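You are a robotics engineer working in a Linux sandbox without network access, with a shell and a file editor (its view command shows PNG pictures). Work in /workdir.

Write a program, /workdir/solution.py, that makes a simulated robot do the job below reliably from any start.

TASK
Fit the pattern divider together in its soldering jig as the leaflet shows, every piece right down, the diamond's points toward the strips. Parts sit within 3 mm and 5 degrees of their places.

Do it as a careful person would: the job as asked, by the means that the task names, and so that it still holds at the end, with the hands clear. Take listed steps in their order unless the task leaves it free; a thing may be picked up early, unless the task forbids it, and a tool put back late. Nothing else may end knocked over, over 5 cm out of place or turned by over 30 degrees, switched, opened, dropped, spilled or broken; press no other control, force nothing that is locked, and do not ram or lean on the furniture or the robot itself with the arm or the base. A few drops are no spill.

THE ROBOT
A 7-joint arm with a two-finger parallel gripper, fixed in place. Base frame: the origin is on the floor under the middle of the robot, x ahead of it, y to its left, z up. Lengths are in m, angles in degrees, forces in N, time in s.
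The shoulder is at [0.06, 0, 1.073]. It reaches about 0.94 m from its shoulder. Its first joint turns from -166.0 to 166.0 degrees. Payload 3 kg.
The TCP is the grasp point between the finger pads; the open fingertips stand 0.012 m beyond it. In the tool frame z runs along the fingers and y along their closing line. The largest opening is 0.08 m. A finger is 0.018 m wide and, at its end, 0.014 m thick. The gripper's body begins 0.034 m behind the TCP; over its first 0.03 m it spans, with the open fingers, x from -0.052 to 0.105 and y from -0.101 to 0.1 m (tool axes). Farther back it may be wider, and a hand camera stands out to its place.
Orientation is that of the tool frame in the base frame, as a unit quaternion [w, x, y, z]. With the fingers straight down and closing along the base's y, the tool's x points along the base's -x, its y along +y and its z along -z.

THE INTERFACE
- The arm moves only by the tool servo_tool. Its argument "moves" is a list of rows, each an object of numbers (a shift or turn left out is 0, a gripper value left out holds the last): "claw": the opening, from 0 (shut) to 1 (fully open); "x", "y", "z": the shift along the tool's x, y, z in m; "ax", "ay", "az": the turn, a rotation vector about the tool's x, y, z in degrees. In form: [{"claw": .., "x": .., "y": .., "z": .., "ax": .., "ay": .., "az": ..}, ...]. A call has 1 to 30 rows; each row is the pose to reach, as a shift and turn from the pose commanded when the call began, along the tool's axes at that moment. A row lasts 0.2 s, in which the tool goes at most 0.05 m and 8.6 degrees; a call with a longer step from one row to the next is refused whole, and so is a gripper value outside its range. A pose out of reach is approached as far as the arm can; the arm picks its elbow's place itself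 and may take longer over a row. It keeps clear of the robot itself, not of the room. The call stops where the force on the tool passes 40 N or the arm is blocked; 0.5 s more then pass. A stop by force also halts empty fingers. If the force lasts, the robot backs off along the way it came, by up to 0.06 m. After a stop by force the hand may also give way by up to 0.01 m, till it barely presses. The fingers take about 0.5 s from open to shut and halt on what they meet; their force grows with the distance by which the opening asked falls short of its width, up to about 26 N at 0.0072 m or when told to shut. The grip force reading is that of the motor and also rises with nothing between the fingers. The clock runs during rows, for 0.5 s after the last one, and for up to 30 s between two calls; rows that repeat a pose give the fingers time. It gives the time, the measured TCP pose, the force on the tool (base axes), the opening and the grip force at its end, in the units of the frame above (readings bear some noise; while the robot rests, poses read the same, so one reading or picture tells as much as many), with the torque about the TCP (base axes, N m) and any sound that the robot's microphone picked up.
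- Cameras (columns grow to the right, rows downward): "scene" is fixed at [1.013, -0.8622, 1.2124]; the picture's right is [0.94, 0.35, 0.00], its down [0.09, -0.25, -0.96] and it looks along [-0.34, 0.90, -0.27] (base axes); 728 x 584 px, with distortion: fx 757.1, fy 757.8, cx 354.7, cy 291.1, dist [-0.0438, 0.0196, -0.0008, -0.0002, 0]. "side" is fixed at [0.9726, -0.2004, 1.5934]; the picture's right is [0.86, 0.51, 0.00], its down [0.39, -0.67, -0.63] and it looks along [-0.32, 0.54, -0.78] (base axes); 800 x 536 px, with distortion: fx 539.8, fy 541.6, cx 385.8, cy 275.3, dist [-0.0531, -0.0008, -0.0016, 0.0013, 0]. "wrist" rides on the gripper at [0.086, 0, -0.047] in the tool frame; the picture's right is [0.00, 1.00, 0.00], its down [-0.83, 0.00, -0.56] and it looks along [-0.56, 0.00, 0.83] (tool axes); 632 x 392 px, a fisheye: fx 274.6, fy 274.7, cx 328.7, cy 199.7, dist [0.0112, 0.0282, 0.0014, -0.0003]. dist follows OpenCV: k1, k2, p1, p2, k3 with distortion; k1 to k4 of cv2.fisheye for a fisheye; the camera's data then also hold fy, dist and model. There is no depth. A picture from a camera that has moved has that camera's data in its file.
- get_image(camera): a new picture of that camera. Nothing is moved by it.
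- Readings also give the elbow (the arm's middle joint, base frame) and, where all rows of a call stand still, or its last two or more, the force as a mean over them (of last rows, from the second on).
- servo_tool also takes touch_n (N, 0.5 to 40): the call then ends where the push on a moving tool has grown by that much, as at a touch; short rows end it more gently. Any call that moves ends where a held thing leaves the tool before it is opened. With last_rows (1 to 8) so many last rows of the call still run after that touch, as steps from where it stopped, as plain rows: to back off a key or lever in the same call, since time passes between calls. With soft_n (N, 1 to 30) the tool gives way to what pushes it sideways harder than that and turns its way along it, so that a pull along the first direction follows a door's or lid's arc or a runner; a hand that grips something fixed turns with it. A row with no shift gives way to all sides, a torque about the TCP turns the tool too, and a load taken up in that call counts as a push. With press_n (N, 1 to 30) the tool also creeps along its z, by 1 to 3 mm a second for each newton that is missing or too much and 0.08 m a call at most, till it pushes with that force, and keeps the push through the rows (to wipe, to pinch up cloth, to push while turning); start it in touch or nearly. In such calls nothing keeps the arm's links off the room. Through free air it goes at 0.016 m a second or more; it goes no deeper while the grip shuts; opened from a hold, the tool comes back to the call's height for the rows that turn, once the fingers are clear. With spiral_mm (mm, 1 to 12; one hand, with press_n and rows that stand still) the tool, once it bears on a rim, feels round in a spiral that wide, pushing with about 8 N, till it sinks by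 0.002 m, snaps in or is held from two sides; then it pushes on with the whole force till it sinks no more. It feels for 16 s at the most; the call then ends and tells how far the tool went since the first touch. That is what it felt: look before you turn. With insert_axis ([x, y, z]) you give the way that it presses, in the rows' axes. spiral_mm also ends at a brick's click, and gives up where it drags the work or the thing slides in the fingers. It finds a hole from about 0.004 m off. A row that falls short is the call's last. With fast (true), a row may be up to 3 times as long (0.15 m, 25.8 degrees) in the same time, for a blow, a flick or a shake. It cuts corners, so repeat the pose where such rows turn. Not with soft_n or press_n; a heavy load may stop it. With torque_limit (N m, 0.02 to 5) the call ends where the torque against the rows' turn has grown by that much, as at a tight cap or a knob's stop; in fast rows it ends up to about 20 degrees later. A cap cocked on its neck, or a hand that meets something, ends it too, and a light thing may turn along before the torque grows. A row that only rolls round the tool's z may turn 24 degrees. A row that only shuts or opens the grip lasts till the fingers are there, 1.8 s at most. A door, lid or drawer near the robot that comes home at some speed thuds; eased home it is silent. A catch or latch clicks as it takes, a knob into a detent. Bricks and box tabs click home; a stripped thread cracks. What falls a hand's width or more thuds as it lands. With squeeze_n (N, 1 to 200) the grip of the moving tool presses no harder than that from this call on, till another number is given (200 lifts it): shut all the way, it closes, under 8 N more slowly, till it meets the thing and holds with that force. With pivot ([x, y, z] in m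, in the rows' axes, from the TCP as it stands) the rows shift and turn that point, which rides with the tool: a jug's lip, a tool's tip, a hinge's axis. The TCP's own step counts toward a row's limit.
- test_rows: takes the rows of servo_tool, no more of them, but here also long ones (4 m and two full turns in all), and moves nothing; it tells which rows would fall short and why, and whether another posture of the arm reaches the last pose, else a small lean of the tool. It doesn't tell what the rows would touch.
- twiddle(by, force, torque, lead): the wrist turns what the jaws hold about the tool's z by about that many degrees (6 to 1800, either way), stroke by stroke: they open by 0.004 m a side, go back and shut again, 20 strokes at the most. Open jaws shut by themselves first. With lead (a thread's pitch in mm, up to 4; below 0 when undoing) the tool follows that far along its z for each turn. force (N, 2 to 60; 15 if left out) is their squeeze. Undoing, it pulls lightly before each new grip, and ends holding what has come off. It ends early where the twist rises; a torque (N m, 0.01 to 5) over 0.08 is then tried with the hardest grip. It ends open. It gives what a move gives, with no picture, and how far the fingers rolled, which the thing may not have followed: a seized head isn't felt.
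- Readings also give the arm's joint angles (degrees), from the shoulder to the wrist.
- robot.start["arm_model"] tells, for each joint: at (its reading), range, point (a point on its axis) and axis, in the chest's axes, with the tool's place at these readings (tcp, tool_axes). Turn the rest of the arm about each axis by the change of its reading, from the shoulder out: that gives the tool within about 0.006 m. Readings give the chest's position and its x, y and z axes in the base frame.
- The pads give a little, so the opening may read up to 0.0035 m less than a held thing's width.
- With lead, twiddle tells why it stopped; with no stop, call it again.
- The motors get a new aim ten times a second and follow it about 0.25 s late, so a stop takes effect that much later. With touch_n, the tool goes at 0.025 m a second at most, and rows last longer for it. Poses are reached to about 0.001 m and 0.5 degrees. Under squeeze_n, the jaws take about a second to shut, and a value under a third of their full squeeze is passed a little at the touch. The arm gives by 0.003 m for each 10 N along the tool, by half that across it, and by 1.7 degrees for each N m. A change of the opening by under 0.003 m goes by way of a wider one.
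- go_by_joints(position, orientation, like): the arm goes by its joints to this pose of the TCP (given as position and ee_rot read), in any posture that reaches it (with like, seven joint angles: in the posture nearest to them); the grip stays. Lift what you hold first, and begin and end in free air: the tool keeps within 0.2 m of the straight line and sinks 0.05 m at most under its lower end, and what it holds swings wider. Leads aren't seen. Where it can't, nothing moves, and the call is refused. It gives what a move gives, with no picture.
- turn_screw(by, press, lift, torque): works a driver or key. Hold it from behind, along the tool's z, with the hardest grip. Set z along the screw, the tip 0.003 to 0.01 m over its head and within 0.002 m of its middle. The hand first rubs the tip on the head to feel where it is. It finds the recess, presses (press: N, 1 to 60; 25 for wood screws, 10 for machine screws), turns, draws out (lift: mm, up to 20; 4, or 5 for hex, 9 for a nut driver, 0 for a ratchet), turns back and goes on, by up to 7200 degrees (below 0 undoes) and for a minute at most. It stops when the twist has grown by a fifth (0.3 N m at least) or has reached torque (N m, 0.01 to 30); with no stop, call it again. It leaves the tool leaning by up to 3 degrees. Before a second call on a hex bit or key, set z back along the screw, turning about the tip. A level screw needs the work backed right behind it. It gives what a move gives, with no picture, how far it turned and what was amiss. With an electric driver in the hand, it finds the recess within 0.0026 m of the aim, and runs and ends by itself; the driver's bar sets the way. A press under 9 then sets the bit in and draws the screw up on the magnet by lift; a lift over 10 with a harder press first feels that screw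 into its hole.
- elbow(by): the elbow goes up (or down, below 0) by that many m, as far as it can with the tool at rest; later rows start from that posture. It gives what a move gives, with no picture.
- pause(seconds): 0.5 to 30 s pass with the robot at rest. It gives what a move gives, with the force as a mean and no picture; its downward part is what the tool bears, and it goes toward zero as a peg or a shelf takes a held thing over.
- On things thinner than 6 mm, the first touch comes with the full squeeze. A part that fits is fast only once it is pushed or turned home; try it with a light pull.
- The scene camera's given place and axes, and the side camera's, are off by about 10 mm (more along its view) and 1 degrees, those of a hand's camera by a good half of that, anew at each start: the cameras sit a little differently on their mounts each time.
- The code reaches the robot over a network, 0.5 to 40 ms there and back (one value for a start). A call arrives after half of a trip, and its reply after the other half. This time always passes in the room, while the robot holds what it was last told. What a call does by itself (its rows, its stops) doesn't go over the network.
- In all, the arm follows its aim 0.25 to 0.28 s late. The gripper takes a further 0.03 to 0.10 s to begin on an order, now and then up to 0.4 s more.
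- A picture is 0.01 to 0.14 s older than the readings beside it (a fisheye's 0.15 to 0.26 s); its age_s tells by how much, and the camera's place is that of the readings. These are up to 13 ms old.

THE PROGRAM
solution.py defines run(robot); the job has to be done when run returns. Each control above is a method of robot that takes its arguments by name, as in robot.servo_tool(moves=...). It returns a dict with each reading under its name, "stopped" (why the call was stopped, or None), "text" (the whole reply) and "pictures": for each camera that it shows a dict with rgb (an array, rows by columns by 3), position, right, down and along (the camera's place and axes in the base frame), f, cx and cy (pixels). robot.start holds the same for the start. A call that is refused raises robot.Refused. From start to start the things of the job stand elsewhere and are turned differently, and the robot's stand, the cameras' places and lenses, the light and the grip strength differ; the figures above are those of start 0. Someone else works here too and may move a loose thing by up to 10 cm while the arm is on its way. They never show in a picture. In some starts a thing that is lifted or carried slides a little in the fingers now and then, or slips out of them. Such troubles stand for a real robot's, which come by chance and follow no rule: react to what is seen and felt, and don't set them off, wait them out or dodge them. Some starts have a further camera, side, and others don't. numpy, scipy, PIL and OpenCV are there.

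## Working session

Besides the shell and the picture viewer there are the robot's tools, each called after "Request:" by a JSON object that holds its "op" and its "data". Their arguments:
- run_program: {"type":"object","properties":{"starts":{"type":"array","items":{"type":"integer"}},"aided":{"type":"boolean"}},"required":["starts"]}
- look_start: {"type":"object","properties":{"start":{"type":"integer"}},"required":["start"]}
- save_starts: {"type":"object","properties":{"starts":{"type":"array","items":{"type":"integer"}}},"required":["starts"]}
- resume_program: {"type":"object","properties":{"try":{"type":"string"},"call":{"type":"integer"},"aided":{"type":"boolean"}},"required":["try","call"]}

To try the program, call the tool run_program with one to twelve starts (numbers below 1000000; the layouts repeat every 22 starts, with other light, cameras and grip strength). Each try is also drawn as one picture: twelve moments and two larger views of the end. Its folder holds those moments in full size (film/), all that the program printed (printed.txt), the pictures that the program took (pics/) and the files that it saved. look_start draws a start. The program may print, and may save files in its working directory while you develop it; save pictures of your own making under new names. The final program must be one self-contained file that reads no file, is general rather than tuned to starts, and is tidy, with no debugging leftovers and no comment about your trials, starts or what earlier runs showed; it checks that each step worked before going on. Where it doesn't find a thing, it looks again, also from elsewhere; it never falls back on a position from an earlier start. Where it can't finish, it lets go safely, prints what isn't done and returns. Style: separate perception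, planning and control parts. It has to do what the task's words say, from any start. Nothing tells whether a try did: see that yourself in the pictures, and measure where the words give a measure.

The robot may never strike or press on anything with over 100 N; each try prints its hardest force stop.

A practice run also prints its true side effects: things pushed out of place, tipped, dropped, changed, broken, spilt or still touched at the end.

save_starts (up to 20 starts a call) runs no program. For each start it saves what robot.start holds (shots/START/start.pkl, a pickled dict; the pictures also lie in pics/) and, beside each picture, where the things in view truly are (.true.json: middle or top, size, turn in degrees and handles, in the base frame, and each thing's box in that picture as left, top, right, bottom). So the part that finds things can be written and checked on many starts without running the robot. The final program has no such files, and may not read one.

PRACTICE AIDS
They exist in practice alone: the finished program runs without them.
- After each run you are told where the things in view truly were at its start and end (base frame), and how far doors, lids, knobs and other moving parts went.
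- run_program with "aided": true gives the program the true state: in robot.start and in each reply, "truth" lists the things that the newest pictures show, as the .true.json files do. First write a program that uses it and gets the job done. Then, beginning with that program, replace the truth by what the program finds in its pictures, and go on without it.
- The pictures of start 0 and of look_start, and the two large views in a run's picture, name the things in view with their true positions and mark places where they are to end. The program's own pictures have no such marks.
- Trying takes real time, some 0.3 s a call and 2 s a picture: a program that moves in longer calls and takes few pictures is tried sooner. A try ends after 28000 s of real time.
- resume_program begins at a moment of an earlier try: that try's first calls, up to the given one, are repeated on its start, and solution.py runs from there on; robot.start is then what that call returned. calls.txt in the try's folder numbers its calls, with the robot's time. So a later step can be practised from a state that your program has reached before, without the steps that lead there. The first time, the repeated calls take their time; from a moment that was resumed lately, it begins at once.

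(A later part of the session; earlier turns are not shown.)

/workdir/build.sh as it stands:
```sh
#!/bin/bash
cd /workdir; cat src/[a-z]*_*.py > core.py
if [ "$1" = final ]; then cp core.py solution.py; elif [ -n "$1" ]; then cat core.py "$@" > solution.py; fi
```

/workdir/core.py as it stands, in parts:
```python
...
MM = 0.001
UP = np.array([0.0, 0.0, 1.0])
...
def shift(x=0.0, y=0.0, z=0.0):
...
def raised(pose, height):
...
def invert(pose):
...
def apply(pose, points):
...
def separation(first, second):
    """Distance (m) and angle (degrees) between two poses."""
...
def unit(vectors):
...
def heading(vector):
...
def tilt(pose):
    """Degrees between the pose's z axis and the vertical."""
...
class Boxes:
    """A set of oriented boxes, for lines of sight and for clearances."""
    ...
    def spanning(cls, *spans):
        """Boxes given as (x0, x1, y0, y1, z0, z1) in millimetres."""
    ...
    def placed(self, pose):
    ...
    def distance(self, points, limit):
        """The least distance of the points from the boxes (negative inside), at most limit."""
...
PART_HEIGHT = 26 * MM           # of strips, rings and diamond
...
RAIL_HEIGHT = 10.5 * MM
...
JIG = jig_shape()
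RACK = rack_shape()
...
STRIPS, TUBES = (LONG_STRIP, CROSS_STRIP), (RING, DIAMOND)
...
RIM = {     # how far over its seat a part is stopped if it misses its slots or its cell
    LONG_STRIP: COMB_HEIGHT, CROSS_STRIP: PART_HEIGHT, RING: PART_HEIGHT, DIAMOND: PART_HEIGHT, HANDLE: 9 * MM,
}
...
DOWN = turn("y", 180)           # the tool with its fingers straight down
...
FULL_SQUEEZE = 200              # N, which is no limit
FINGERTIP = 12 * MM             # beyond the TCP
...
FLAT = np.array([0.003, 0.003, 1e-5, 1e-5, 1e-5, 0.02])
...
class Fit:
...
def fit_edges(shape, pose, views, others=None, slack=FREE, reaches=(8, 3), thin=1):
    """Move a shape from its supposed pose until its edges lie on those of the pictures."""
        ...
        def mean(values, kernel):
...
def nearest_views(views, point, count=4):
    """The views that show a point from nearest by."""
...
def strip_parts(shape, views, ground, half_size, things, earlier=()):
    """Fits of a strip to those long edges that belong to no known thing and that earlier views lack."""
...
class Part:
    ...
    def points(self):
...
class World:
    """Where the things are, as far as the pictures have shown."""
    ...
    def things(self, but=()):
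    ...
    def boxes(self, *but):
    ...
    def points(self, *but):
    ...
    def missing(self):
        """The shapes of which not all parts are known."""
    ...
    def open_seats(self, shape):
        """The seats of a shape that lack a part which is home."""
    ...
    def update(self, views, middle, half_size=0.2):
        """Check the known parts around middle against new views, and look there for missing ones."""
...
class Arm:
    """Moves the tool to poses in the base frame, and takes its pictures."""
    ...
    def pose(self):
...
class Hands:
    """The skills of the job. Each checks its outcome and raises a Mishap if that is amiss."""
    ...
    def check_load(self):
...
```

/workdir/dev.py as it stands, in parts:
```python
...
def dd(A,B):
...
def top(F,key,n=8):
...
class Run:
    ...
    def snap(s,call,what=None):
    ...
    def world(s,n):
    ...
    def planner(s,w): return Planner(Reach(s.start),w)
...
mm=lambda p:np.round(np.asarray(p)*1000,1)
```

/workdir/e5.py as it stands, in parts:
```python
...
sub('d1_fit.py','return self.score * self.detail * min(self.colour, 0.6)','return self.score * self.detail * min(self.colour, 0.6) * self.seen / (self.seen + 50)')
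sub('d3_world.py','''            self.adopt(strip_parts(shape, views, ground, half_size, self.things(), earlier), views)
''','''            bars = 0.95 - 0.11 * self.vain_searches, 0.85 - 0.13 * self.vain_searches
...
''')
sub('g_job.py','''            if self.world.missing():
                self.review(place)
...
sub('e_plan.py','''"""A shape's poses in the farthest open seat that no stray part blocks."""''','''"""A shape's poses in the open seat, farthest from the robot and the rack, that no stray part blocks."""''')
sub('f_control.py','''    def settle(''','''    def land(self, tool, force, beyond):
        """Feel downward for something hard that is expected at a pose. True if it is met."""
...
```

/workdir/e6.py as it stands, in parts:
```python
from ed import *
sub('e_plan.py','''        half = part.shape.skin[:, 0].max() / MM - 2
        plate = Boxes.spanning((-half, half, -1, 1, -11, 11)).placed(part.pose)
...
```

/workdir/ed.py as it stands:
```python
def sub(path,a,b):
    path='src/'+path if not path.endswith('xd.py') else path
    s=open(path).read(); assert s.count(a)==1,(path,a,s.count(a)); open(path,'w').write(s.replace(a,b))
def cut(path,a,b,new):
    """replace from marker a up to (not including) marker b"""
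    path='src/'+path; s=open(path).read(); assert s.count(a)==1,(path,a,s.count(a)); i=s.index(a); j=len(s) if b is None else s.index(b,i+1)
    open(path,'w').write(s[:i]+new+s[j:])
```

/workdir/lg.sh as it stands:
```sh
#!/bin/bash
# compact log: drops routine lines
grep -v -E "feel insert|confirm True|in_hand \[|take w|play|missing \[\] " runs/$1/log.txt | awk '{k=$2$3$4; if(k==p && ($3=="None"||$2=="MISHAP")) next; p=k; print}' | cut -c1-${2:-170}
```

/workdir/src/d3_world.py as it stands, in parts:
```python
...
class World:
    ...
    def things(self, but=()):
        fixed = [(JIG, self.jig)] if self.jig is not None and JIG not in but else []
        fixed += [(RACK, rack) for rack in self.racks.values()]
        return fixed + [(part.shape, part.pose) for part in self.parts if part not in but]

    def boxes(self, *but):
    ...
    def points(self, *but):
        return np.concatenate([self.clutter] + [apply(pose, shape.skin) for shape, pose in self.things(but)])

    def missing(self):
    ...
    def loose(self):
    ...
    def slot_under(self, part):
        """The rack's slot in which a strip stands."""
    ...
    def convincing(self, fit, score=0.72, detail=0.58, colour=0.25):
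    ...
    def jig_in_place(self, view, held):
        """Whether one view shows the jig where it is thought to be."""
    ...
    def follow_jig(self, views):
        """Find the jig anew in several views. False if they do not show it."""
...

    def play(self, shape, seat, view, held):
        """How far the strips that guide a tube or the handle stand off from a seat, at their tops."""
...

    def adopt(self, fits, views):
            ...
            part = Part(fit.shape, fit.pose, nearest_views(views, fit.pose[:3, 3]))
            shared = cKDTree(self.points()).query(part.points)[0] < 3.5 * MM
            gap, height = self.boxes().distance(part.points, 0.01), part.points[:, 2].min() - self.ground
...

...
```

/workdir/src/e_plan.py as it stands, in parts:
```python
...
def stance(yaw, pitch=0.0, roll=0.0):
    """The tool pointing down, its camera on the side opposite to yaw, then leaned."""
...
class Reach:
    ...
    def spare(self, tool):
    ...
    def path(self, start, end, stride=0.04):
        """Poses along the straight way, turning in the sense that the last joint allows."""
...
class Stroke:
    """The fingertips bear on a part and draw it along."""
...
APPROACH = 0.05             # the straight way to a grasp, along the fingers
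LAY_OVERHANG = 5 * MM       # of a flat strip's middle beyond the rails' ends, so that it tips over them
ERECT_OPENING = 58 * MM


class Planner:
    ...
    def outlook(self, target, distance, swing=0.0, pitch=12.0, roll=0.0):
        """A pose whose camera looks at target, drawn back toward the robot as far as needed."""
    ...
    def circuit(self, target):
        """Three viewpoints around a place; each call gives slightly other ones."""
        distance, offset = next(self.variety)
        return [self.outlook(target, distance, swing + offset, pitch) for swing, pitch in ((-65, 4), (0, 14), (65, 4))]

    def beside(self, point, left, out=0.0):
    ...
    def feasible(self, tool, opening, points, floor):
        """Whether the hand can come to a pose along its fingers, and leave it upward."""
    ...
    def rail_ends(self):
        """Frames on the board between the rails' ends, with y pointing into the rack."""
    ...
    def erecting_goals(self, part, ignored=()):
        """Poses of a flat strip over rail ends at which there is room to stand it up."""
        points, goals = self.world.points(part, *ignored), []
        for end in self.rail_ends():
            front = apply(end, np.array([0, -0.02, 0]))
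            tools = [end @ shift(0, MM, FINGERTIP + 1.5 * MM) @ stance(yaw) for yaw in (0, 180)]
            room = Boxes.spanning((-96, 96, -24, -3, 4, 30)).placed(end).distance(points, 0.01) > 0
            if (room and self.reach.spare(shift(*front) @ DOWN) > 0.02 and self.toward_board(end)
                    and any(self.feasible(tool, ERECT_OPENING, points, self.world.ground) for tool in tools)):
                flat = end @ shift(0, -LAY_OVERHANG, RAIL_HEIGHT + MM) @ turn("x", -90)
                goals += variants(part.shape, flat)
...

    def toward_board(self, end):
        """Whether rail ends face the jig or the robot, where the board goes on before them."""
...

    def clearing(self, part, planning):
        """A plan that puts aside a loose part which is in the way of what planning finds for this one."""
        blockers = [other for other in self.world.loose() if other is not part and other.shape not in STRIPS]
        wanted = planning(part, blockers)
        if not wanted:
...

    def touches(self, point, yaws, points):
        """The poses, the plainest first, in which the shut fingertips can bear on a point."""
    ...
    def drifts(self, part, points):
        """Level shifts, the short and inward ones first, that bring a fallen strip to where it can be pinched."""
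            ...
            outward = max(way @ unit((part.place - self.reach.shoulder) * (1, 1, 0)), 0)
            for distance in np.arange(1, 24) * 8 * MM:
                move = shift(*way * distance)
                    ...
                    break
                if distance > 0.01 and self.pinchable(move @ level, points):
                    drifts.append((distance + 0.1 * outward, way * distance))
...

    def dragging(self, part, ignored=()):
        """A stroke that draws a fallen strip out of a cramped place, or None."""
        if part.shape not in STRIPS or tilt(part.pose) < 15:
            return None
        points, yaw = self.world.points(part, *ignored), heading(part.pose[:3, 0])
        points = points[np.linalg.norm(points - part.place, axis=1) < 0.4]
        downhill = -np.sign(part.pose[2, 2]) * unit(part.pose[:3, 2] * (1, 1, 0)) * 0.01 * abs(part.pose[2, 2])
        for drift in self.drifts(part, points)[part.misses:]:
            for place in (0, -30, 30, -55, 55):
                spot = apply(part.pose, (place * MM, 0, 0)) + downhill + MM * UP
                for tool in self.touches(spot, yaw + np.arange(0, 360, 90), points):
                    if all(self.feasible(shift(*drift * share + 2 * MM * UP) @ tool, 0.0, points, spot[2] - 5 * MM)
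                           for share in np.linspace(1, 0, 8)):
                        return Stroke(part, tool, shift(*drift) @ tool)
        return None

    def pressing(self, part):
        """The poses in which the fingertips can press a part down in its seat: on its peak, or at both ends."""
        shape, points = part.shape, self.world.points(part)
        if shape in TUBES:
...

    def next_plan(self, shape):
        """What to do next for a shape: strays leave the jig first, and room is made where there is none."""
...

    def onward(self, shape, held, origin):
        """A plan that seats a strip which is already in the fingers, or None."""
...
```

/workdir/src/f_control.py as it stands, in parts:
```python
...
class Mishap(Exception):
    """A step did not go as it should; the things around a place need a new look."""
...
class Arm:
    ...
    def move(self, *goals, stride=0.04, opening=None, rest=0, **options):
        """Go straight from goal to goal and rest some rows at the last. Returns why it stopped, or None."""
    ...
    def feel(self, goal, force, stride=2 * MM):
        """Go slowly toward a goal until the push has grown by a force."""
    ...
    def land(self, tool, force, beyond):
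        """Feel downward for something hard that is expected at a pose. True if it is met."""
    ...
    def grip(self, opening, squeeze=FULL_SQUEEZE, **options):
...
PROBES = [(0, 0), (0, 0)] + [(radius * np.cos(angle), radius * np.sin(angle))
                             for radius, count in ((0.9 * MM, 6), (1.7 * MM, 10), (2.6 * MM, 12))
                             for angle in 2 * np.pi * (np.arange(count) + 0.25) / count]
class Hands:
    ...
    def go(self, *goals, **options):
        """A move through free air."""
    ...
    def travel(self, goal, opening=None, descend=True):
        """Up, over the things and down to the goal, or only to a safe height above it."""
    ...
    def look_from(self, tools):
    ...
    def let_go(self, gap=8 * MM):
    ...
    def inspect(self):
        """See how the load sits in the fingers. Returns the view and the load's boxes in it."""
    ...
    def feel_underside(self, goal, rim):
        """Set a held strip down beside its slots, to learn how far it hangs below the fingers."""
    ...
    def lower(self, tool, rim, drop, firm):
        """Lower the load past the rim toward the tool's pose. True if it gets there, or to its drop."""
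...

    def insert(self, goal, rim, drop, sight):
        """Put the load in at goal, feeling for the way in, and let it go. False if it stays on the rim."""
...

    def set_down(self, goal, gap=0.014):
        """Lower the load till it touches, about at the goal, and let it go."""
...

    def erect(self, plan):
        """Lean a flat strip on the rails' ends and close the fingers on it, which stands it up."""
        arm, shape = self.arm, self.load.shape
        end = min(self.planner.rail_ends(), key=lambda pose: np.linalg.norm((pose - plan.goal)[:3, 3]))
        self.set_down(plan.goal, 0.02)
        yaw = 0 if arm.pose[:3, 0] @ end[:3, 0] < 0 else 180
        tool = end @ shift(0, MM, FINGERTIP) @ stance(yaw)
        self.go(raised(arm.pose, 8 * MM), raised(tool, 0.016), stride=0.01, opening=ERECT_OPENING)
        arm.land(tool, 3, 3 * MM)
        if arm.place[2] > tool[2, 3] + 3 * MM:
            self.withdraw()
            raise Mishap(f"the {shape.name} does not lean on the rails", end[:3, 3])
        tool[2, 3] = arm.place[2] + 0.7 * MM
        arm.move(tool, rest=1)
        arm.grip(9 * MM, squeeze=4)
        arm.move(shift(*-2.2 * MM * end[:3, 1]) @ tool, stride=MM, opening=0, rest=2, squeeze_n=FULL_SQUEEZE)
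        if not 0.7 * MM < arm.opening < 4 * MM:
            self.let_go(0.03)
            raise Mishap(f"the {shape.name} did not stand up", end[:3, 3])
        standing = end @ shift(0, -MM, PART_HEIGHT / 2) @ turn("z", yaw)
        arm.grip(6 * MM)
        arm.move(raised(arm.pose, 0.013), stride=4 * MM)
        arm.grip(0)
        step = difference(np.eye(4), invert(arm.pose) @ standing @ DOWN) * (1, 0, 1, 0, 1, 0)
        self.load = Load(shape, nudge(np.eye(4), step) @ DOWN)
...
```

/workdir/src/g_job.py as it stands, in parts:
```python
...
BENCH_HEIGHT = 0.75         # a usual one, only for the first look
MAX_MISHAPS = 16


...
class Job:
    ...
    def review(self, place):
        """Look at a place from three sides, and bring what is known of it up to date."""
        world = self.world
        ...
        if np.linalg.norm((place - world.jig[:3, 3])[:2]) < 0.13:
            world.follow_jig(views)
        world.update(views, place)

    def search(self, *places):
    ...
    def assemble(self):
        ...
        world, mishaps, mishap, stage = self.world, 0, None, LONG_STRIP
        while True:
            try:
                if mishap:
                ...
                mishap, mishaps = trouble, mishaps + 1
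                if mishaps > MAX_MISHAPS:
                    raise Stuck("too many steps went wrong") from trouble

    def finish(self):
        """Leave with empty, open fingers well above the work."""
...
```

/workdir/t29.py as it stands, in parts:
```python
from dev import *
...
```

View /workdir/v/a.png

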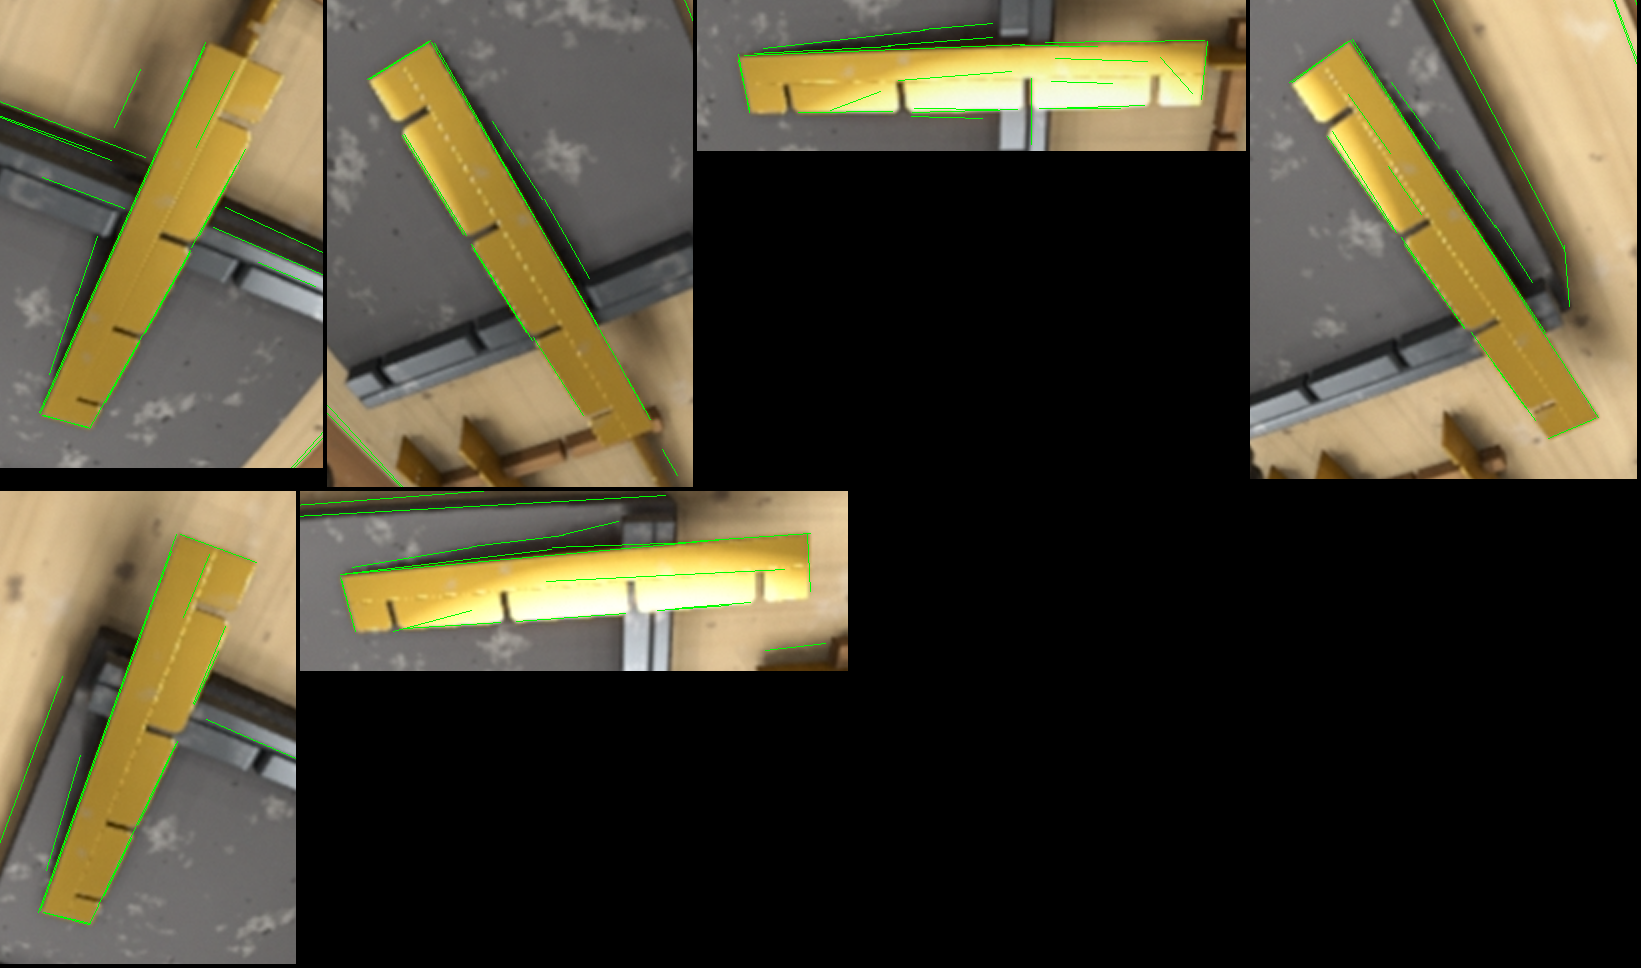

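```bash
cd /workdir && cat > t32.py <<'E'
from t30 import *
for name,calls in (('016_start5',(592,602,410,420)),('016_start7',(134,)),('016_start6',(221,260))):
  for nm,call,R,w,V,g,T in cases([name]):
    if call not in calls: continue
    sh=T.shape
    F=top(strip_parts(sh,V,g,.2,w.things(),w.first_views),lambda f:f.merit,2)
    for fit in F:
        part=Part(sh,fit.pose,[]); shared=cKDTree(w.points()).query(part.points)[0]<3.5*MM
        print(name,call,mm(part.place),'tilt %.0f'%tilt(fit.pose),np.round(dd(T.pose,fit.pose)),'%.2f %.2f %.2f %d w%d'%(fit.score/w.quality,fit.detail/w.quality,fit.colour,fit.seen,fit.witnesses),'shared %.2f'%shared.mean(),'gap',mm(w.boxes().distance(part.points,.01)),'h',mm(part.points[:,2].min()-w.ground))
E
python3 t32.py; ./lg.sh 016_start5 150 | sed -n '70,140p'
```

```text
016_start5 410 [346.1 301.3 773.5] tilt 36 [ -38. -167.  -25.   38.   19.   90.] 0.33 0.29 0.00 1830 w3 shared 0.00 gap 10.0 h 12.9
016_start5 410 [335.1 313.1 751.9] tilt 144 [ -54. -162.  -46.  -98. -105.   22.] 0.30 0.28 0.00 1579 w3 shared 0.00 gap 10.0 h -8.9
016_start5 420 [492.5 391.1 762.1] tilt 20 [ 2. -2. -0. -8. -1.  0.] 0.92 0.56 0.28 1323 w3 shared 0.09 gap 0.8 h -1.4
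016_start5 420 [509.1 380.9 768.1] tilt 16 [21.  2.  6. -4. -0. -0.] 0.64 0.41 0.40 1470 w3 shared 0.46 gap -1.3 h 5.5
016_start5 592 [493.4 395.  762.1] tilt 7 [  -0.    0.   -0.   -0.    1. -180.] 1.12 1.10 0.71 1518 w3 shared 0.58 gap -0.4 h -0.2
016_start5 592 [518.4 362.  760.7] tilt 160 [-41.   5.  -2.  -0. 174. -41.] 0.70 0.47 0.54 1471 w3 shared 0.07 gap 1.3 h -3.7
016_start5 602 [492.9 395.3 761.3] tilt 174 [   0.    0.   -1.    0. -180.    0.] 1.15 1.07 0.37 926 w3 shared 0.54 gap -0.4 h -1.5
016_start5 602 [506.2 382.1 761.8] tilt 173 [-18.   0.  -0. 180.  -0.  -1.] 1.05 0.89 0.41 924 w3 shared 0.61 gap -0.6 h -1.0
016_start7 134 [528.5 432.3 794.4] tilt 0 [ -0.  -0.  -0.  -0.   0. 180.] 1.13 1.07 0.99 1439 w3 shared 0.12 gap 0.1 h 32.4
016_start7 134 [533.9 619.9 761.4] tilt 45 [-136. -129.  -33.  -35.   36.  -85.] 0.67 0.85 0.57 1068 w3 shared 0.00 gap 5.6 h 1.6
016_start6 221 [384.2 708.3 805.9] tilt 133 [ 60.  56.  70. 103. -42. 101.] 0.41 0.31 0.14 1825 w3 shared 0.00 gap 10.0 h 47.1
016_start6 221 [344.2 682.  797.7] tilt 133 [ 69.  49.  23.  35.  86. -33.] 0.38 0.30 0.10 1934 w3 shared 0.00 gap 10.0 h 39.4
016_start6 260 [536.7 526.2 749.9] tilt 122 [ 178.    1.   51. -119.  -34. -100.] 0.66 1.01 0.00 486 w2 shared 0.42 gap -2.7 h -9.6
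016_start6 260 [550.8 557.9 769.6] tilt 25 [165. -17.  84.  51. -73.  48.] 0.44 0.29 0.00 1150 w3 shared 0.00 gap 7.4 h 6.6
398 feel drag 3 T [-0.5 -0.8 11.2] [-0.6 -0.4  0.5] [ 2. -1. -3.]
410 update [462.8 364.3 761.6] missing ['long strip'] 0.6s
420 update [607.9 423.3 749.3] missing ['long strip'] 1.2s
429 update [760.7 225.4 749.3] missing ['long strip'] 1.1s
438 update [455.1 621.1 749.3] missing ['long strip'] 0.9s
448 update [864.6  90.9 749.3] missing ['long strip'] 1.0s
458 update [351.1 755.7 749.3] missing ['long strip'] 1.2s
468 adopt long strip [492.4 393.6 762.2] tilt 13 1.14 1.12 0.75
468 next_plan seat long strip [423.3 592.5 762.3] tilt 1 cost 0.8 hold [0. 0. 6.] lean 0 roll 0 j7 -76 13.1s
478 MISHAP in seat the long strip is not in the fingers [576.7 517.2 820.1]
487 adopt long strip [462.4 560.6 766.1] tilt 95 1.12 1.17 0.79
487 next_plan seat long strip [482.6 651.9 762.3] tilt 0 cost 0.8 hold [0. 0. 6.] lean 0 roll 0 j7 -78 13.8s
504 next_plan seat long strip [512.4 681.6 762.3] tilt 0 cost 7.8 hold [ 0.   0.  14.1] lean 8 roll 8 j7 -79 15.1s
522 next_plan erect long strip [462.4 560.6 766.1] tilt 95 cost 22.6 hold [ 0. 11.  0.] lean 90 roll 0 j7 102 15.0s
536 feel set_down 3 T [ 0.  -0.1  8.7] [ 0.7  0.2 -0.4] [-2. -5. -1.]
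540 feel erect 3 T [0.8 0.9 3.2] [-0.1  0.  -0.1] [ 3. -2. -1.]
547 INJECT long strip 9 9 [589. 406. 827.]
549 MISHAP in seat the long strip is not in the fingers [589.2 406.5 827.2]
559 adopt long strip [575.5 419.9 788.8] tilt 4 1.15 1.05 0.50
559 next_plan seat long strip [575.5 419.9 788.8] tilt 4 cost 0.9 hold [0. 0. 6.] lean 0 roll 0 j7 -97 5.1s
576 next_plan stroke long strip [491.6 393.2 759.9] tilt 21 by [-44.4 -18.3   0. ] lean 0 10.6s
580 feel drag 3 T [ 0.3  0.6 13.1] [-0.2 -0.1 -1.1] [ 3.  0. -1.]
592 update [447.2 374.9 759.9] missing ['long strip'] 1.9s
602 update [607.9 423.3 749.3] missing ['long strip'] 1.1s
612 update [760.7 225.4 749.3] missing ['long strip'] 1.8s
621 update [455.1 621.1 749.3] missing ['long strip'] 1.1s
631 update [864.6  90.9 749.3] missing ['long strip'] 0.9s
641 update [351.1 755.7 749.3] missing ['long strip'] 1.0s
651 update [481.2 325.4 749.3] missing ['long strip'] 0.6s
661 update [634.1 127.6 749.3] missing ['long strip'] 1.3s
670 update [328.4 523.3 749.3] missing ['long strip'] 1.1s
680 update [738.   -7.  749.3] missing ['long strip'] 1.3s
690 update [224.5 657.8 749.3] missing ['long strip'] 1.2s
690 next_plan None long strip
700 adopt long strip [509.4 374.4 752.1] tilt 174 0.91 0.90 0.31
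700 next_plan stroke long strip [509.4 374.4 752.1] tilt 174 by [-34.  -33.9   0. ] lean 0 1.1s
704 feel drag 3 T [-0.7 -0.7  8.4] [ 0.  -0.2 -0.1] [-3. -2. -1.]
716 update [475.5 340.4 752.1] missing ['long strip'] 2.0s
725 update [607.9 423.3 749.3] missing ['long strip'] 1.2s
735 update [760.7 225.4 749.3] missing ['long strip'] 1.5s
744 update [455.1 621.1 749.3] missing ['long strip'] 1.4s
754 update [864.6  90.9 749.3] missing ['long strip'] 0.9s
764 update [351.1 755.7 749.3] missing ['long strip'] 0.9s
773 update [481.2 325.4 749.3] missing ['long strip'] 0.5s
783 update [634.1 127.6 749.3] missing ['long strip'] 1.2s
792 update [328.4 523.3 749.3] missing ['long strip'] 1.0s
802 update [738.   -7.  749.3] missing ['long strip'] 1.4s
812 update [224.5 657.8 749.3] missing ['long strip'] 1.4s
812 next_plan None long strip
821 update [607.9 423.3 749.3] missing ['long strip'] 1.4s
830 move_jig [608.4 424.2 749.3] 134.81486687547684
830 adopt long strip [493.4 395.1 762.2] tilt 7 1.12 1.01 0.71
830 next_plan None long strip
```

```bash
cd /workdir && cat > t33.py <<'E'
from dev import *
R=Run('016_start7'); n=R.snap(134,'update'); w=R.world(n); V=[R.V[i] for i in n['views']]
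ad=World.adopt
def adopt(s,F,v):
    for f in top(F,lambda f:f.merit,2): print('  cand',f.shape.name,mm(f.pose[:3,3]),'%.2f %.2f %.2f %d'%(f.score/w.quality,f.detail/w.quality,f.colour,f.seen),mm(s.boxes().distance(apply(f.pose,f.shape.skin),.01)))
    ad(s,F,v)
World.adopt=adopt
w.update(V,n['middle']); print([s.name for s in w.missing()], n['call'])
E
python3 t33.py; grep -n -A12 "^125 " runs/016_start7/log.txt | head -30; ./lg.sh 016_start10 150 | sed -n '71,140p'
```

```text
  cand cross strip [776.  254.9 761.9] 0.40 0.17 0.69 250 0.8
['cross strip'] 134
30:125 MISHAP in seat the cross strip is not in the fingers [519.  440.  842.1]
31-134 update [519.  440.  842.1] missing ['cross strip'] 2.7s
32-143 update [776.  255.1 761.9] missing ['cross strip'] 1.8s
33-152 adopt cross strip [528.6 432.3 794.6] tilt 0 1.20 1.15 0.99
34-152 update [571.8 388.8 748.9] missing [] 1.3s
35-152 next_plan seat cross strip [528.6 432.3 794.6] tilt 0 cost 1.4 hold [ 0.  0. 13.] lean 0 roll 0 j7 -2 0.1s
36-155 confirm True cross strip [528.6 432.2 794.6] 1.13 1.04 0.98 2361 
37-159 take w 1.7
38-163 in_hand [-0.   0.2  0.4 -0.  -0.   0.1]
39-167 feel insert 4 T [ 0.2 -0.1  3. ] [-0.1  0.2  0.5] [ 3. -3. -2.]
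40-169 next_plan seat cross strip [746.2 284.8 761.9] tilt 0 cost 0.2 hold [0. 0. 6.] lean 0 roll 0 j7 -22 0.2s
41-172 confirm True cross strip [746.7 284.2 762. ] 1.02 0.89 0.99 2102 
42-176 take w 1.8
603 INJECT ring 7 10 [429. 493. 843.]
605 MISHAP in seat the ring is not in the fingers [537.9 497.  841.7]
614 adopt ring [403.  495.3 761.9] tilt 0 1.03 1.03 0.42
614 next_plan seat ring [403.  495.3 761.9] tilt 0 cost 0.1 hold [ 0.  0. 15.] lean 0 roll 0 j7 -35 0.1s
632 next_plan seat ring [518.2 186.9 759.1] tilt 17 cost 0.4 hold [ 0.  0. 15.] lean 0 roll 0 j7 -24 0.0s
650 next_plan seat ring [146.6 565.2 757.9] tilt 13 cost 0.6 hold [ 0.  0. 15.] lean 0 roll 0 j7 -94 0.0s
676 next_plan seat diamond [641.1  92.1 762. ] tilt 0 cost 0.4 hold [ 0.  0. 15.] lean 0 roll 0 j7 1 0.0s
686 MISHAP in seat the diamond is not in the fingers [595.7 237.9 820. ]
695 adopt diamond [633.4 119.4 762.7] tilt 1 1.14 1.11 0.61
695 next_plan seat diamond [633.4 119.4 762.7] tilt 1 cost 0.4 hold [ 0.  0. 15.] lean 0 roll 0 j7 -2 0.0s
702 MISHAP in take the diamond is not in the fingers [632.9 119.4 777.3]
712 adopt diamond [706.7 166.  761.5] tilt 0 1.03 1.05 0.65
712 next_plan seat diamond [706.7 166.  761.5] tilt 0 cost 0.4 hold [ 0.  0. 15.] lean 0 roll 0 j7 1 0.0s
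720 INJECT diamond 2 11 [676. 213. 797.]
722 MISHAP in seat the diamond is not in the fingers [616.5 305.8 842.9]
731 adopt diamond [694.4 181.4 762.6] tilt 0 1.14 1.13 0.59
731 next_plan seat diamond [694.4 181.4 762.6] tilt 0 cost 0.3 hold [ 0.  0. 15.] lean 0 roll 0 j7 -2 0.0s
758 next_plan seat handle [837.5 253.9 775.8] tilt 3 cost 2.2 hold [ 0.  0. 26.] lean 16 roll 0 j7 -20 0.1s
766 INJECT handle 5 12 [713. 326. 838.]
768 MISHAP in seat the handle is not in the fingers [636.6 368.3 873.3]
777 adopt handle [793.8 284.  784.8] tilt 4 0.91 0.88 0.76
777 next_plan seat handle [793.8 284.  784.8] tilt 4 cost 1.3 hold [ 0.   0.  25.1] lean 8 roll 0 j7 -16 0.1s
```

```bash
cd /workdir && cp -r src src_v016 && cat > e7.py <<'E'
from ed import *
# --- viewpoints
sub('e_plan.py','''        """Three viewpoints around a place; each call gives slightly other ones."""
        distance, offset = next(self.variety)
        return [self.outlook(target, distance, swing + offset, pitch) for swing, pitch in ((-65, 4), (0, 14), (65, 4))]
''','''        """Four viewpoints around a place; each call gives slightly other ones."""
        distance, offset = next(self.variety)
        return [self.outlook(target, distance, swing + offset, pitch)
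                for swing, pitch in ((-65, 4), (0, 28), (0, -12), (65, 4))]
''')
sub('g_job.py','Look at a place from three sides','Look at a place from several sides')
# --- world
sub('d3_world.py','''        fixed = [(JIG, self.jig)] if self.jig is not None and JIG not in but else []
        fixed += [(RACK, rack) for rack in self.racks.values()]
        return fixed + [(part.shape, part.pose) for part in self.parts if part not in but]
''','''        """The shapes and poses of all that is known, but for the given parts, JIG or RACK."""
        fixed = [(JIG, self.jig)] if self.jig is not None else []
        fixed += [(RACK, rack) for rack in self.racks.values()]
        return ([thing for thing in fixed if thing[0] not in but]
                + [(part.shape, part.pose) for part in self.parts if part not in but])
''')
sub('d3_world.py','''        return np.concatenate([self.clutter] + [apply(pose, shape.skin) for shape, pose in self.things(but)])
''','''        return np.concatenate([self.clutter] + [apply(pose, shape.skin) for shape, pose in self.things(but)])
''')
sub('d3_world.py','cKDTree(self.points()).query(part.points)[0]','cKDTree(self.points(JIG)).query(part.points)[0]')
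sub('d3_world.py','''    def play(self,''','''    def follow_racks(self, views):
        """Correct the racks' poses, should the board have been shifted."""
        for shape, rack in self.racks.items():
            near, others = nearest_views(views, rack[:3, 3]), self.boxes(RACK)
            if len(near) > 2 and np.linalg.norm(near[2].eye - rack[:3, 3]) < 0.3:
                fits = [fit_edges(RACK, rack @ shift(x * MM, y * MM), near, others, FLAT, (5, 3))
                        for x, y in itertools.product((0, -6, 6), repeat=2)]
                fit = max(fits, key=lambda fit: fit.score)
                if self.convincing(fit, colour=0) and (fit.score > fits[0].score + 0.1
                                                       or separation(fit.pose, rack)[0] > 1.5 * MM):
                    self.racks[shape] = fit.pose

    def play(self,''')
sub('g_job.py','''            world.follow_jig(views)
        world.update''','''            world.follow_jig(views)
        world.follow_racks(views)
        world.update''')
E
python3 e7.py && ./build.sh && cat > t34.py <<'E'
from dev import *
import sys
for name in sys.argv[1:]:
    R=Run(name); t=time.time()
    for n in R.snaps:
        if n['what']!='update' or n['call']<60: continue
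        w=R.world(n); V=[R.V[i] for i in n['views']]
        for sh,rack in w.racks.items():
            near,others=nearest_views(V,rack[:3,3]),w.boxes(RACK)
            if len(near)>2 and np.linalg.norm(near[2].eye-rack[:3,3])<.3:
                fits=[fit_edges(RACK,rack@shift(x*MM,y*MM),near,others,FLAT,(5,3)) for x,y in itertools.product((0,-6,6),repeat=2)]
                f=max(fits,key=lambda f:f.score)
                print(name,n['call'],sh.name[0],'%.2f | %.2f %.2f %d'%(fits[0].score/w.quality,f.score/w.quality,f.detail/w.quality,f.seen),np.round(dd(rack,fits[0].pose)[[0,1,5]],1),np.round(dd(rack,f.pose)[[0,1,5]],1))
    print(time.time()-t)
E
python3 t34.py 016_start6 016_start7 016_start10
```

```text
016_start6 189 l 0.72 | 0.77 0.85 2027 [-1.   0.9 -1.2] [-1.2 -8.3 -1.1]
016_start6 201 l 0.75 | 0.77 0.86 2538 [-0.7  1.4 -1.2] [-1.  -8.3 -1.2]
016_start6 221 l 0.75 | 0.79 0.86 2334 [-0.9  0.8 -1.1] [-1.1 -8.1 -1.1]
016_start6 230 l 0.72 | 0.80 0.87 2084 [-1.1  2.1 -1.1] [-1.3 -8.3 -1.2]
016_start6 260 l 0.71 | 0.77 0.84 2276 [-0.9  0.8 -1.1] [-1.1 -8.2 -1.2]
016_start6 269 l 0.74 | 0.81 0.89 2141 [-0.9  0.8 -1.1] [-1.1 -8.4 -1.1]
016_start6 278 l 0.76 | 0.80 0.91 2370 [-0.9  1.5 -1.1] [-1.2 -8.3 -1.1]
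016_start6 288 l 0.73 | 0.79 0.88 2594 [-0.8  1.4 -1.2] [-1.  -8.2 -1.2]
016_start6 297 l 0.76 | 0.82 0.91 2290 [-0.8  1.4 -1.1] [-1.  -7.9 -1.1]
016_start6 307 l 0.77 | 0.82 0.92 2486 [-0.9  1.3 -1.1] [-1.1 -7.9 -1.2]
016_start6 316 l 0.73 | 0.82 0.91 2266 [-0.8  1.6 -1.1] [-1.  -8.3 -1.1]
016_start6 325 l 0.76 | 0.80 0.90 2373 [-0.9  1.4 -1.1] [-1.1 -8.3 -1.1]
016_start6 335 l 0.74 | 0.81 0.90 2593 [-0.9  1.2 -1.2] [-1.1 -7.8 -1.2]
016_start6 344 l 0.75 | 0.83 0.93 2288 [-0.9  1.8 -1.1] [-1.1 -8.3 -1.1]
016_start6 354 l 0.74 | 0.81 0.89 2487 [-0.9  1.2 -1.1] [-1.1 -7.8 -1.2]
016_start6 363 l 0.75 | 0.82 0.91 2267 [-0.9  2.2 -1.1] [-1.1 -8.5 -1.1]
4.418478488922119
016_start7 143 c 1.00 | 1.00 1.02 1985 [ 0.2 -0.  -0.1] [ 0.2 -0.  -0.1]
016_start7 218 l 0.77 | 1.00 1.00 2254 [-1.1  1.3 -0.9] [ -1.3 -11.9  -0.9]
016_start7 450 l 0.80 | 1.00 1.00 2118 [-1.1  1.7 -0.9] [ -1.3 -12.   -0.9]
016_start7 468 l 0.78 | 1.00 0.99 2173 [-1.   1.3 -0.9] [ -1.2 -12.1  -0.9]
016_start7 478 l 0.80 | 0.97 1.00 2203 [-1.1  1.3 -0.8] [ -1.3 -11.9  -0.9]
016_start7 497 l 0.79 | 1.00 1.00 2131 [-1.   1.6 -0.9] [ -1.2 -11.9  -0.8]
016_start7 515 l 0.78 | 0.97 0.98 2185 [-1.   1.4 -0.9] [ -1.2 -11.9  -0.9]
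016_start7 524 l 0.79 | 0.95 0.99 2197 [-0.9  1.9 -0.8] [ -1.1 -11.8  -0.9]
016_start7 543 l 0.78 | 1.00 0.99 2120 [-1.   1.7 -0.9] [ -1.2 -11.9  -0.9]
2.7831132411956787
016_start10 84 l 0.88 | 0.88 0.88 2235 [ 0.3 -0.3  0. ] [ 0.3 -0.3  0. ]
016_start10 103 c 0.93 | 0.93 0.96 1912 [-0.1 -0.3 -0.1] [-0.1 -0.3 -0.1]
016_start10 112 l 0.93 | 0.93 0.94 2209 [ 0.3 -0.2  0.1] [ 0.3 -0.2  0.1]
016_start10 217 l 0.90 | 0.90 0.93 1952 [ 0.2 -0.3  0.1] [ 0.2 -0.3  0.1]
016_start10 232 l 0.93 | 0.93 0.96 2207 [ 0.1 -0.2  0.1] [ 0.1 -0.2  0.1]
016_start10 271 l 0.93 | 0.93 0.98 2135 [ 0.2 -0.5  0.1] [ 0.2 -0.5  0.1]
016_start10 290 c 0.92 | 0.92 0.94 1870 [-0.1 -0.5 -0.1] [-0.1 -0.5 -0.1]
016_start10 299 l 0.93 | 0.93 0.97 2173 [ 0.3 -0.5  0.1] [ 0.3 -0.5  0.1]
016_start10 437 l 0.90 | 0.90 0.90 2714 [ 0.1 -0.2  0.1] [ 0.1 -0.2  0.1]
016_start10 731 c 0.95 | 0.95 0.94 2162 [-0.2 -0.1 -0.1] [-0.2 -0.1 -0.1]
4.350583076477051
```

```bash
cd /workdir && cat > e8.py <<'E'
from ed import *
cut('d3_world.py','''                fits = [fit_edges(RACK, rack @ shift(x''','''    def play(self,''','''                fit = fit_edges(RACK, rack, near, others, FLAT, (5, 3))
                if not self.convincing(fit, 0.86, 0.8, 0):
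                    starts = [rack @ shift(x * MM, y * MM) for x in (-7, 0, 7) for y in range(-21, 22, 7)]
                    fit = max((fit_edges(RACK, start, near, others, FLAT, (5, 3)) for start in starts),
                              key=lambda fit: fit.score)
                if self.convincing(fit, 0.86, 0.8, 0):
                    self.racks[shape] = fit.pose

''')
sub('e_plan.py','''LAY_OVERHANG = 5 * MM       # of a flat strip's middle beyond the rails' ends, so that it tips over them
ERECT_OPENING = 58 * MM
''','''LAY_INSET = 5 * MM          # from the rails' ends to the middle of a strip that is laid flat on them
CAGE = 30.5 * MM            # an opening that leaves a flat strip a little play
''')
sub('e_plan.py','''            tools = [end @ shift(0, MM, FINGERTIP + 1.5 * MM) @ stance(yaw) for yaw in (0, 180)]''','''            tools = [end @ shift(0, -MM, FINGERTIP + 1.5 * MM) @ stance(yaw) for yaw in (0, 180)]''')
sub('e_plan.py','''self.feasible(tool, ERECT_OPENING, points''','''self.feasible(tool, CAGE + 16 * MM, points''')
sub('e_plan.py','shift(0, -LAY_OVERHANG, RAIL_HEIGHT + MM)','shift(0, LAY_INSET, RAIL_HEIGHT + MM)')
cut('e_plan.py','''    def dragging(self''','''    def pressing(self''','''    def dragging(self, part, ignored=()):
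        """A stroke that draws a fallen strip out of a cramped place and topples it if it stands, or None."""
        if part.shape not in STRIPS or self.world.slot_under(part) is not None:
            return None
        points, yaw = self.world.points(part, *ignored), heading(part.pose[:3, 0])
        points = points[np.linalg.norm(points - part.place, axis=1) < 0.4]
        upward = part.pose[:3, 2] * np.sign(part.pose[2, 2])
        downhill = -unit(upward * (1, 1, 0)) * upward[2]
        offsets = [upward * PART_HEIGHT / 2 + downhill * k * MM for k in (0, 6) if upward[2] > 0.7]
        for drift in self.drifts(part, points)[part.misses:]:
            for offset, place in itertools.product([*offsets, 0.01 * downhill + MM * UP], (0, -30, 30, -55, 55)):
                spot = apply(part.pose, (place * MM, 0, 0)) + offset
                for tool in self.touches(spot, yaw + np.arange(0, 360, 90), points):
                    if all(self.feasible(shift(*drift * share + 2 * MM * UP) @ tool, 0.0, points, spot[2] - 5 * MM)
                           for share in np.linspace(1, 0, 8)):
                        return Stroke(part, tool, shift(*drift) @ tool)
        return None

''')
sub('e_plan.py','''            for distance in np.arange(1, 24) * 8 * MM:''','''            for distance in np.arange(1, 24) * 8 * MM:''')
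sub('e_plan.py','''                if distance > 0.01 and self.pinchable''','''                if distance > 0.01 + 0.025 * abs(part.pose[2, 2]) and self.pinchable''')
cut('e_plan.py','''    def next_plan(self''','''    def onward(self''','''    def making_room(self, part):
        """A plan or a stroke after which a part may be taken, or None."""
        plan = self.clearing(part, self.for_part)
        if plan or part.shape not in STRIPS or not self.erecting_goals(part, self.movable(part)):
            return plan
        return self.dragging(part) or self.clearing(part, self.dragging)

    def next_plan(self, shape):
        """What to do next for a shape: strays leave the jig first, and room is made where there is none."""
        wanted = [part for part in self.world.loose() if part.shape is shape]
        strays = list(filter(self.world.in_jig, wanted))
        nearness = 60 if shape in STRIPS else 1     # emptying a rack from its front frees the rails' ends
        for group in (strays, [part for part in wanted if part not in strays]):
            plans = list(filter(None, map(self.for_part, group)))
            plans.sort(key=lambda plan: plan.cost + nearness * np.linalg.norm(plan.part.place - self.reach.shoulder))
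            plan = next(itertools.chain(plans, filter(None, map(self.making_room, group))), None)
            if plan:
                return plan
        return None

''')
sub('e_plan.py','''    def clearing(self, part, planning):
        """A plan that puts aside a loose part which is in the way of what planning finds for this one."""
        blockers = [other for other in self.world.loose() if other is not part and other.shape not in STRIPS]
''','''    def movable(self, part):
        """The loose parts that can be put aside for the sake of this one."""
        return [other for other in self.world.loose() if other is not part and other.shape not in STRIPS]

    def clearing(self, part, planning):
        """A plan that puts aside a loose part which is in the way of what planning finds for this one."""
        blockers = self.movable(part)
''')
cut('f_control.py','''    def erect(self, plan):''','''        standing = end''','''    def erect(self, plan):
        """Tip a flat strip over the rails' ends between the fingers, and close these, which stands it up."""
        arm, shape = self.arm, self.load.shape
        end = min(self.planner.rail_ends(), key=lambda pose: np.linalg.norm((pose - plan.goal)[:3, 3]))
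        self.set_down(plan.goal, CAGE - arm.opening)
        yaw = 0 if arm.pose[:3, 0] @ end[:3, 0] < 0 else 180
        tool, outward = end @ shift(0, LAY_INSET, FINGERTIP) @ stance(yaw), -end[:3, 1]
        arm.feel(raised(tool, 6 * MM), 5)
        arm.land(tool, 3, 3 * MM)
        if arm.place[2] < tool[2, 3] + 3 * MM:
            tool[:3, 3] += outward * LAY_INSET + UP * (arm.place[2] + 0.7 * MM - tool[2, 3])
            for beyond in (5.5 * MM, 8 * MM):
                arm.move(raised(arm.pose, tool[2, 3] - arm.place[2]), shift(*outward * beyond) @ tool,
                         stride=2 * MM, opening=CAGE, rest=3, touch_n=6)
                arm.feel(shift(*-outward * MM) @ tool, 5)
                arm.grip(9 * MM, squeeze=4)
                if arm.opening < 12 * MM:
                    arm.move(shift(*outward * 1.2 * MM) @ tool, stride=MM, opening=0, rest=2, squeeze_n=FULL_SQUEEZE)
                    break
                arm.grip(CAGE)
        if not 0.7 * MM < arm.opening < 4 * MM:
            self.let_go(max(CAGE - arm.opening, 4 * MM))
            raise Mishap(f"the {shape.name} did not stand up", end[:3, 3])
''')
sub('g_job.py','MAX_MISHAPS = 16\n','MAX_STEPS, MAX_MISHAPS = 120, 16\n')
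sub('g_job.py','''        while True:
            try:''','''        for _ in range(MAX_STEPS):
            try:''')
sub('g_job.py','''                if mishaps > MAX_MISHAPS:
                    raise Stuck("too many steps went wrong") from trouble
''','''                if mishaps > MAX_MISHAPS:
                    break
        raise Stuck("too many steps went wrong")
''')
cut('f_control.py','''    def insert(self''','''    def set_down(self''','''    def insert(self, goal, rim, drop, sight, probes=PROBES[:14]):
        """Put the load in at goal, feeling for the way in, and let it go. False if it stays on the rim."""
        arm, load = self.arm, self.load
        for attempt, offset in enumerate(probes):
            if attempt:
                sight = self.inspect()
            if load.shape in STRIPS and attempt in (2, 8):
                self.feel_underside(goal, rim)
            aim = shift(*self.world.play(load.shape, goal, *sight)) @ goal @ shift(*offset)
            if self.lower(load.tool(aim), rim, drop, attempt > 8):
                self.let_go()
                self.world.parts.append(Part(load.shape, goal, []))
                return True
            self.go(raised(arm.pose, max(load.tool(goal)[2, 3] + rim - arm.place[2], 0) + 6 * MM), stride=5 * MM)
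        return False

    def hover(self, goal, rim):
        self.travel(raised(self.load.tool(goal), rim + 0.02), descend=False)
        return self.inspect()

    def seat(self, plan):
        """Carry the load to its seat and put it in; if that fails, find the jig anew and try for longer."""
        world, shape = self.world, self.load.shape
        seat, rim, drop = invert(world.jig) @ plan.goal, RIM[shape], plan.grasp.drop
        sight = self.hover(plan.goal, rim)
        if world.jig_in_place(*sight) and self.insert(plan.goal, rim, drop, sight, PROBES[:5]):
            return
        if not world.follow_jig(self.look_from(self.planner.circuit(world.jig[:3, 3]))):
            raise Mishap("the jig is no longer where it was", world.jig[:3, 3])
        goal = world.jig @ seat
        if not self.insert(goal, rim, drop, self.hover(goal, rim), PROBES[:14] if shape in STRIPS else PROBES):
            raise Mishap(f"the {shape.name} does not go into its seat", goal[:3, 3])

''')
E
python3 e8.py && ./build.sh && python3 t34.py 016_start6 | head -3; python3 t29.py 016_start5 56 326 352 394 576 830; python3 t29.py 016_start10 112 137 437;python3 t29.py 016_start7 430; for r in runs/013_start* runs/012* runs/016*; do python3 - $r <<'E'
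import sys,re
n=0;out=[]
for l in open(sys.argv[1]+'/log.txt'):
    if 'next_plan seat' in l:
        if n>2: out.append((nm,n))
        nm=l.split()[3]; n=0
    if 'in_hand' in l: n+=1
print(sys.argv[1],out)
E
done
```

```text
016_start6 189 l 0.72 | 0.77 0.85 2027 [-1.   0.9 -1.2] [-1.2 -8.3 -1.1]
016_start6 201 l 0.75 | 0.77 0.86 2538 [-0.7  1.4 -1.2] [-1.  -8.3 -1.2]
016_start6 221 l 0.75 | 0.79 0.86 2334 [-0.9  0.8 -1.1] [-1.1 -8.1 -1.1]
56 ('erect', 'long strip', array([655.3, 496.7, 777.9]), array([416.3, 585.2, 760.8]), np.float64(20.9), array([0., 7., 0.]), 4, -96) 0.2
326 stroke [489.2 390.5 760.6] [494.2 395.5 783.5] [-22.6 -22.6   0. ] 0 1.3
352 stroke [488.7 390.6 759.2] [493.6 395.5 782.2] [-28.3 -28.3   0. ] 0 1.2
394 stroke [491.1 392.5 761.6] [494.6 396.1 785.6] [-28.3 -28.3   0. ] 0 16.1
576 stroke [491.6 393.2 759.9] [494.7 396.7 784. ] [-44.4 -18.3   0. ] 0 19.2
830 stroke [493.4 395.1 762.2] [494.4 396.2 787.1] [-28.3 -28.2   0. ] 0 13.5
112 ('erect', 'long strip', array([485.6, 565. , 775.1]), array([346.8, 585.2, 760.6]), np.float64(21.2), array([0., 7., 0.]), 12, -91) 0.2
137 ('erect', 'long strip', array([471.7, 574.4, 771.2]), array([346.8, 585.2, 760.6]), np.float64(21.1), array([0., 7., 0.]), 12, -90) 0.2
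437 ('erect', 'long strip', array([414.5, 581.3, 761.7]), array([346.8, 585.2, 760.6]), np.float64(27.0), array([-10. ,   8.6,  -1.5]), 8, -89) 0.5
430 None 0.9
runs/013_start1 []
runs/013_start2 []
runs/013_start4 []
runs/013_start5 []
runs/013_start6 []
runs/013_start7 []
runs/013_start8 []
runs/013_start9 []
runs/012_start0 []
runs/012_start3 []
runs/016_start10 []
runs/016_start5 []
runs/016_start6 []
runs/016_start7 [('cross', 15)]
```

```bash
cd /workdir && cat > e9.py <<'E'
from ed import *
sub('e_plan.py','''            room = Boxes.spanning((-96, 96, -24, -3, 4, 30)).placed(end).distance(points, 0.01) > 0
            if (room and self.reach''','''            if (room.placed(end).distance(points, 0.01) > 0 and self.reach''')
sub('e_plan.py','''        points, goals = self.world.points(part, *ignored), []
        for end in self.rail_ends():
            front = apply(end, np.array([0, -0.02, 0]))
''','''        points, goals = self.world.points(part, *ignored), []
        room = Boxes.spanning((-96, 96, -24, -3, 4, 30), (-96, 96, -3, 22, 12, 30))
        for end in self.rail_ends():
''')
sub('e_plan.py',''' and self.reach.spare(shift(*front) @ DOWN) > 0.02 and self.toward_board(end)''',''' and self.toward_board(end)''')
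E
python3 e9.py && cat > xi.py <<'E'

# ---- injected drops (practice only) ----
SALT,CHANCE,AGAIN,MOST=2,{'long strip':.7,'cross strip':.7,'ring':0,'diamond':0,'handle':0},.15,7
MAX_MISHAPS=24
_hover=Hands.hover; _state={}
def hover(self,goal,rim):
    arm=self.arm; spy=arm.robot
    rng=_state.setdefault('rng',np.random.default_rng(int(abs(sum(spy.start['position']))*1e4)+int(abs(self.world.jig[0,3])*1e3)+SALT))
    key=self.load.shape.name+str(len(self.world.open_seats(self.load.shape)))
    if spy.label=='seat' and _state.get('n',0)<MOST and _state.get('load') is not self.load and rng.random()<CHANCE[self.load.shape.name]*(AGAIN if _state.get('last')==key else 1):
        _state['n']=_state.get('n',0)+1; _state['last']=key
        way=self.planner.way(arm.pose,raised(self.load.tool(goal),rim+.02),arm.opening,self.load.shape.boxes.placed(self.load.held))
        self.go(way[0],stride=.012); k=int(rng.integers(1,len(way)+1)); way=way[1:]+way[-1:]*3
        poses=[arm.pose]
        for g in way: poses+=arm.reach.path(poses[-1],g,.04)
        rows=arm.rows(poses[1:])[:min(k+4,30)]; k=min(k,len(rows)-3)
        for i,r in enumerate(rows[k-1:]): r['claw']=float((arm.opening+.008)/.08) if i<2 else 0.
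        spy.say('INJECT',self.load.shape.name,k,len(way)-3,np.round(poses[k][:3,3]*1000))
        arm.reply=spy.servo_tool(moves=rows); arm.grip(0); self.check_load()
    _state['load']=self.load
    return _hover(self,goal,rim)
Hands.hover=hover
_grip=Arm.grip
def grip(self,opening,squeeze=FULL_SQUEEZE,**k):
    _grip(self,opening,squeeze,**k)
    if self.robot.label=='erect': self.robot.say('   erect grip',round(opening*1000,1),'->',round(self.opening*1000,1),np.array(self.reply['ft_force']))
Arm.grip=grip
E
./build.sh xd.py xi.py && python3 t29.py 016_start5 56 && python3 t29.py 016_start6 78 159 && python3 t29.py 016_start7 188
```

```text
56 ('seat', 'long strip', array([423.3, 592.5, 762.3]), array([625.6, 440.9, 782.3]), np.float64(0.8), array([0., 0., 6.]), 1, -77) 0.9
78 ('erect', 'long strip', array([479.2, 563.1, 774.2]), array([379.8, 622. , 760.1]), np.float64(21.1), array([0., 7., 0.]), 5, -53) 0.2
159 ('erect', 'long strip', array([490.4, 597.1, 764.8]), array([379.8, 622. , 760.1]), np.float64(21.3), array([ 0., -7.,  0.]), 4, -39) 0.2
188 ('erect', 'cross strip', array([641.1, 355.2, 796.4]), array([379.6, 550.4, 760.4]), np.float64(24.2), array([  0. , -12.6,   0. ]), 12, -13) 0.2
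```

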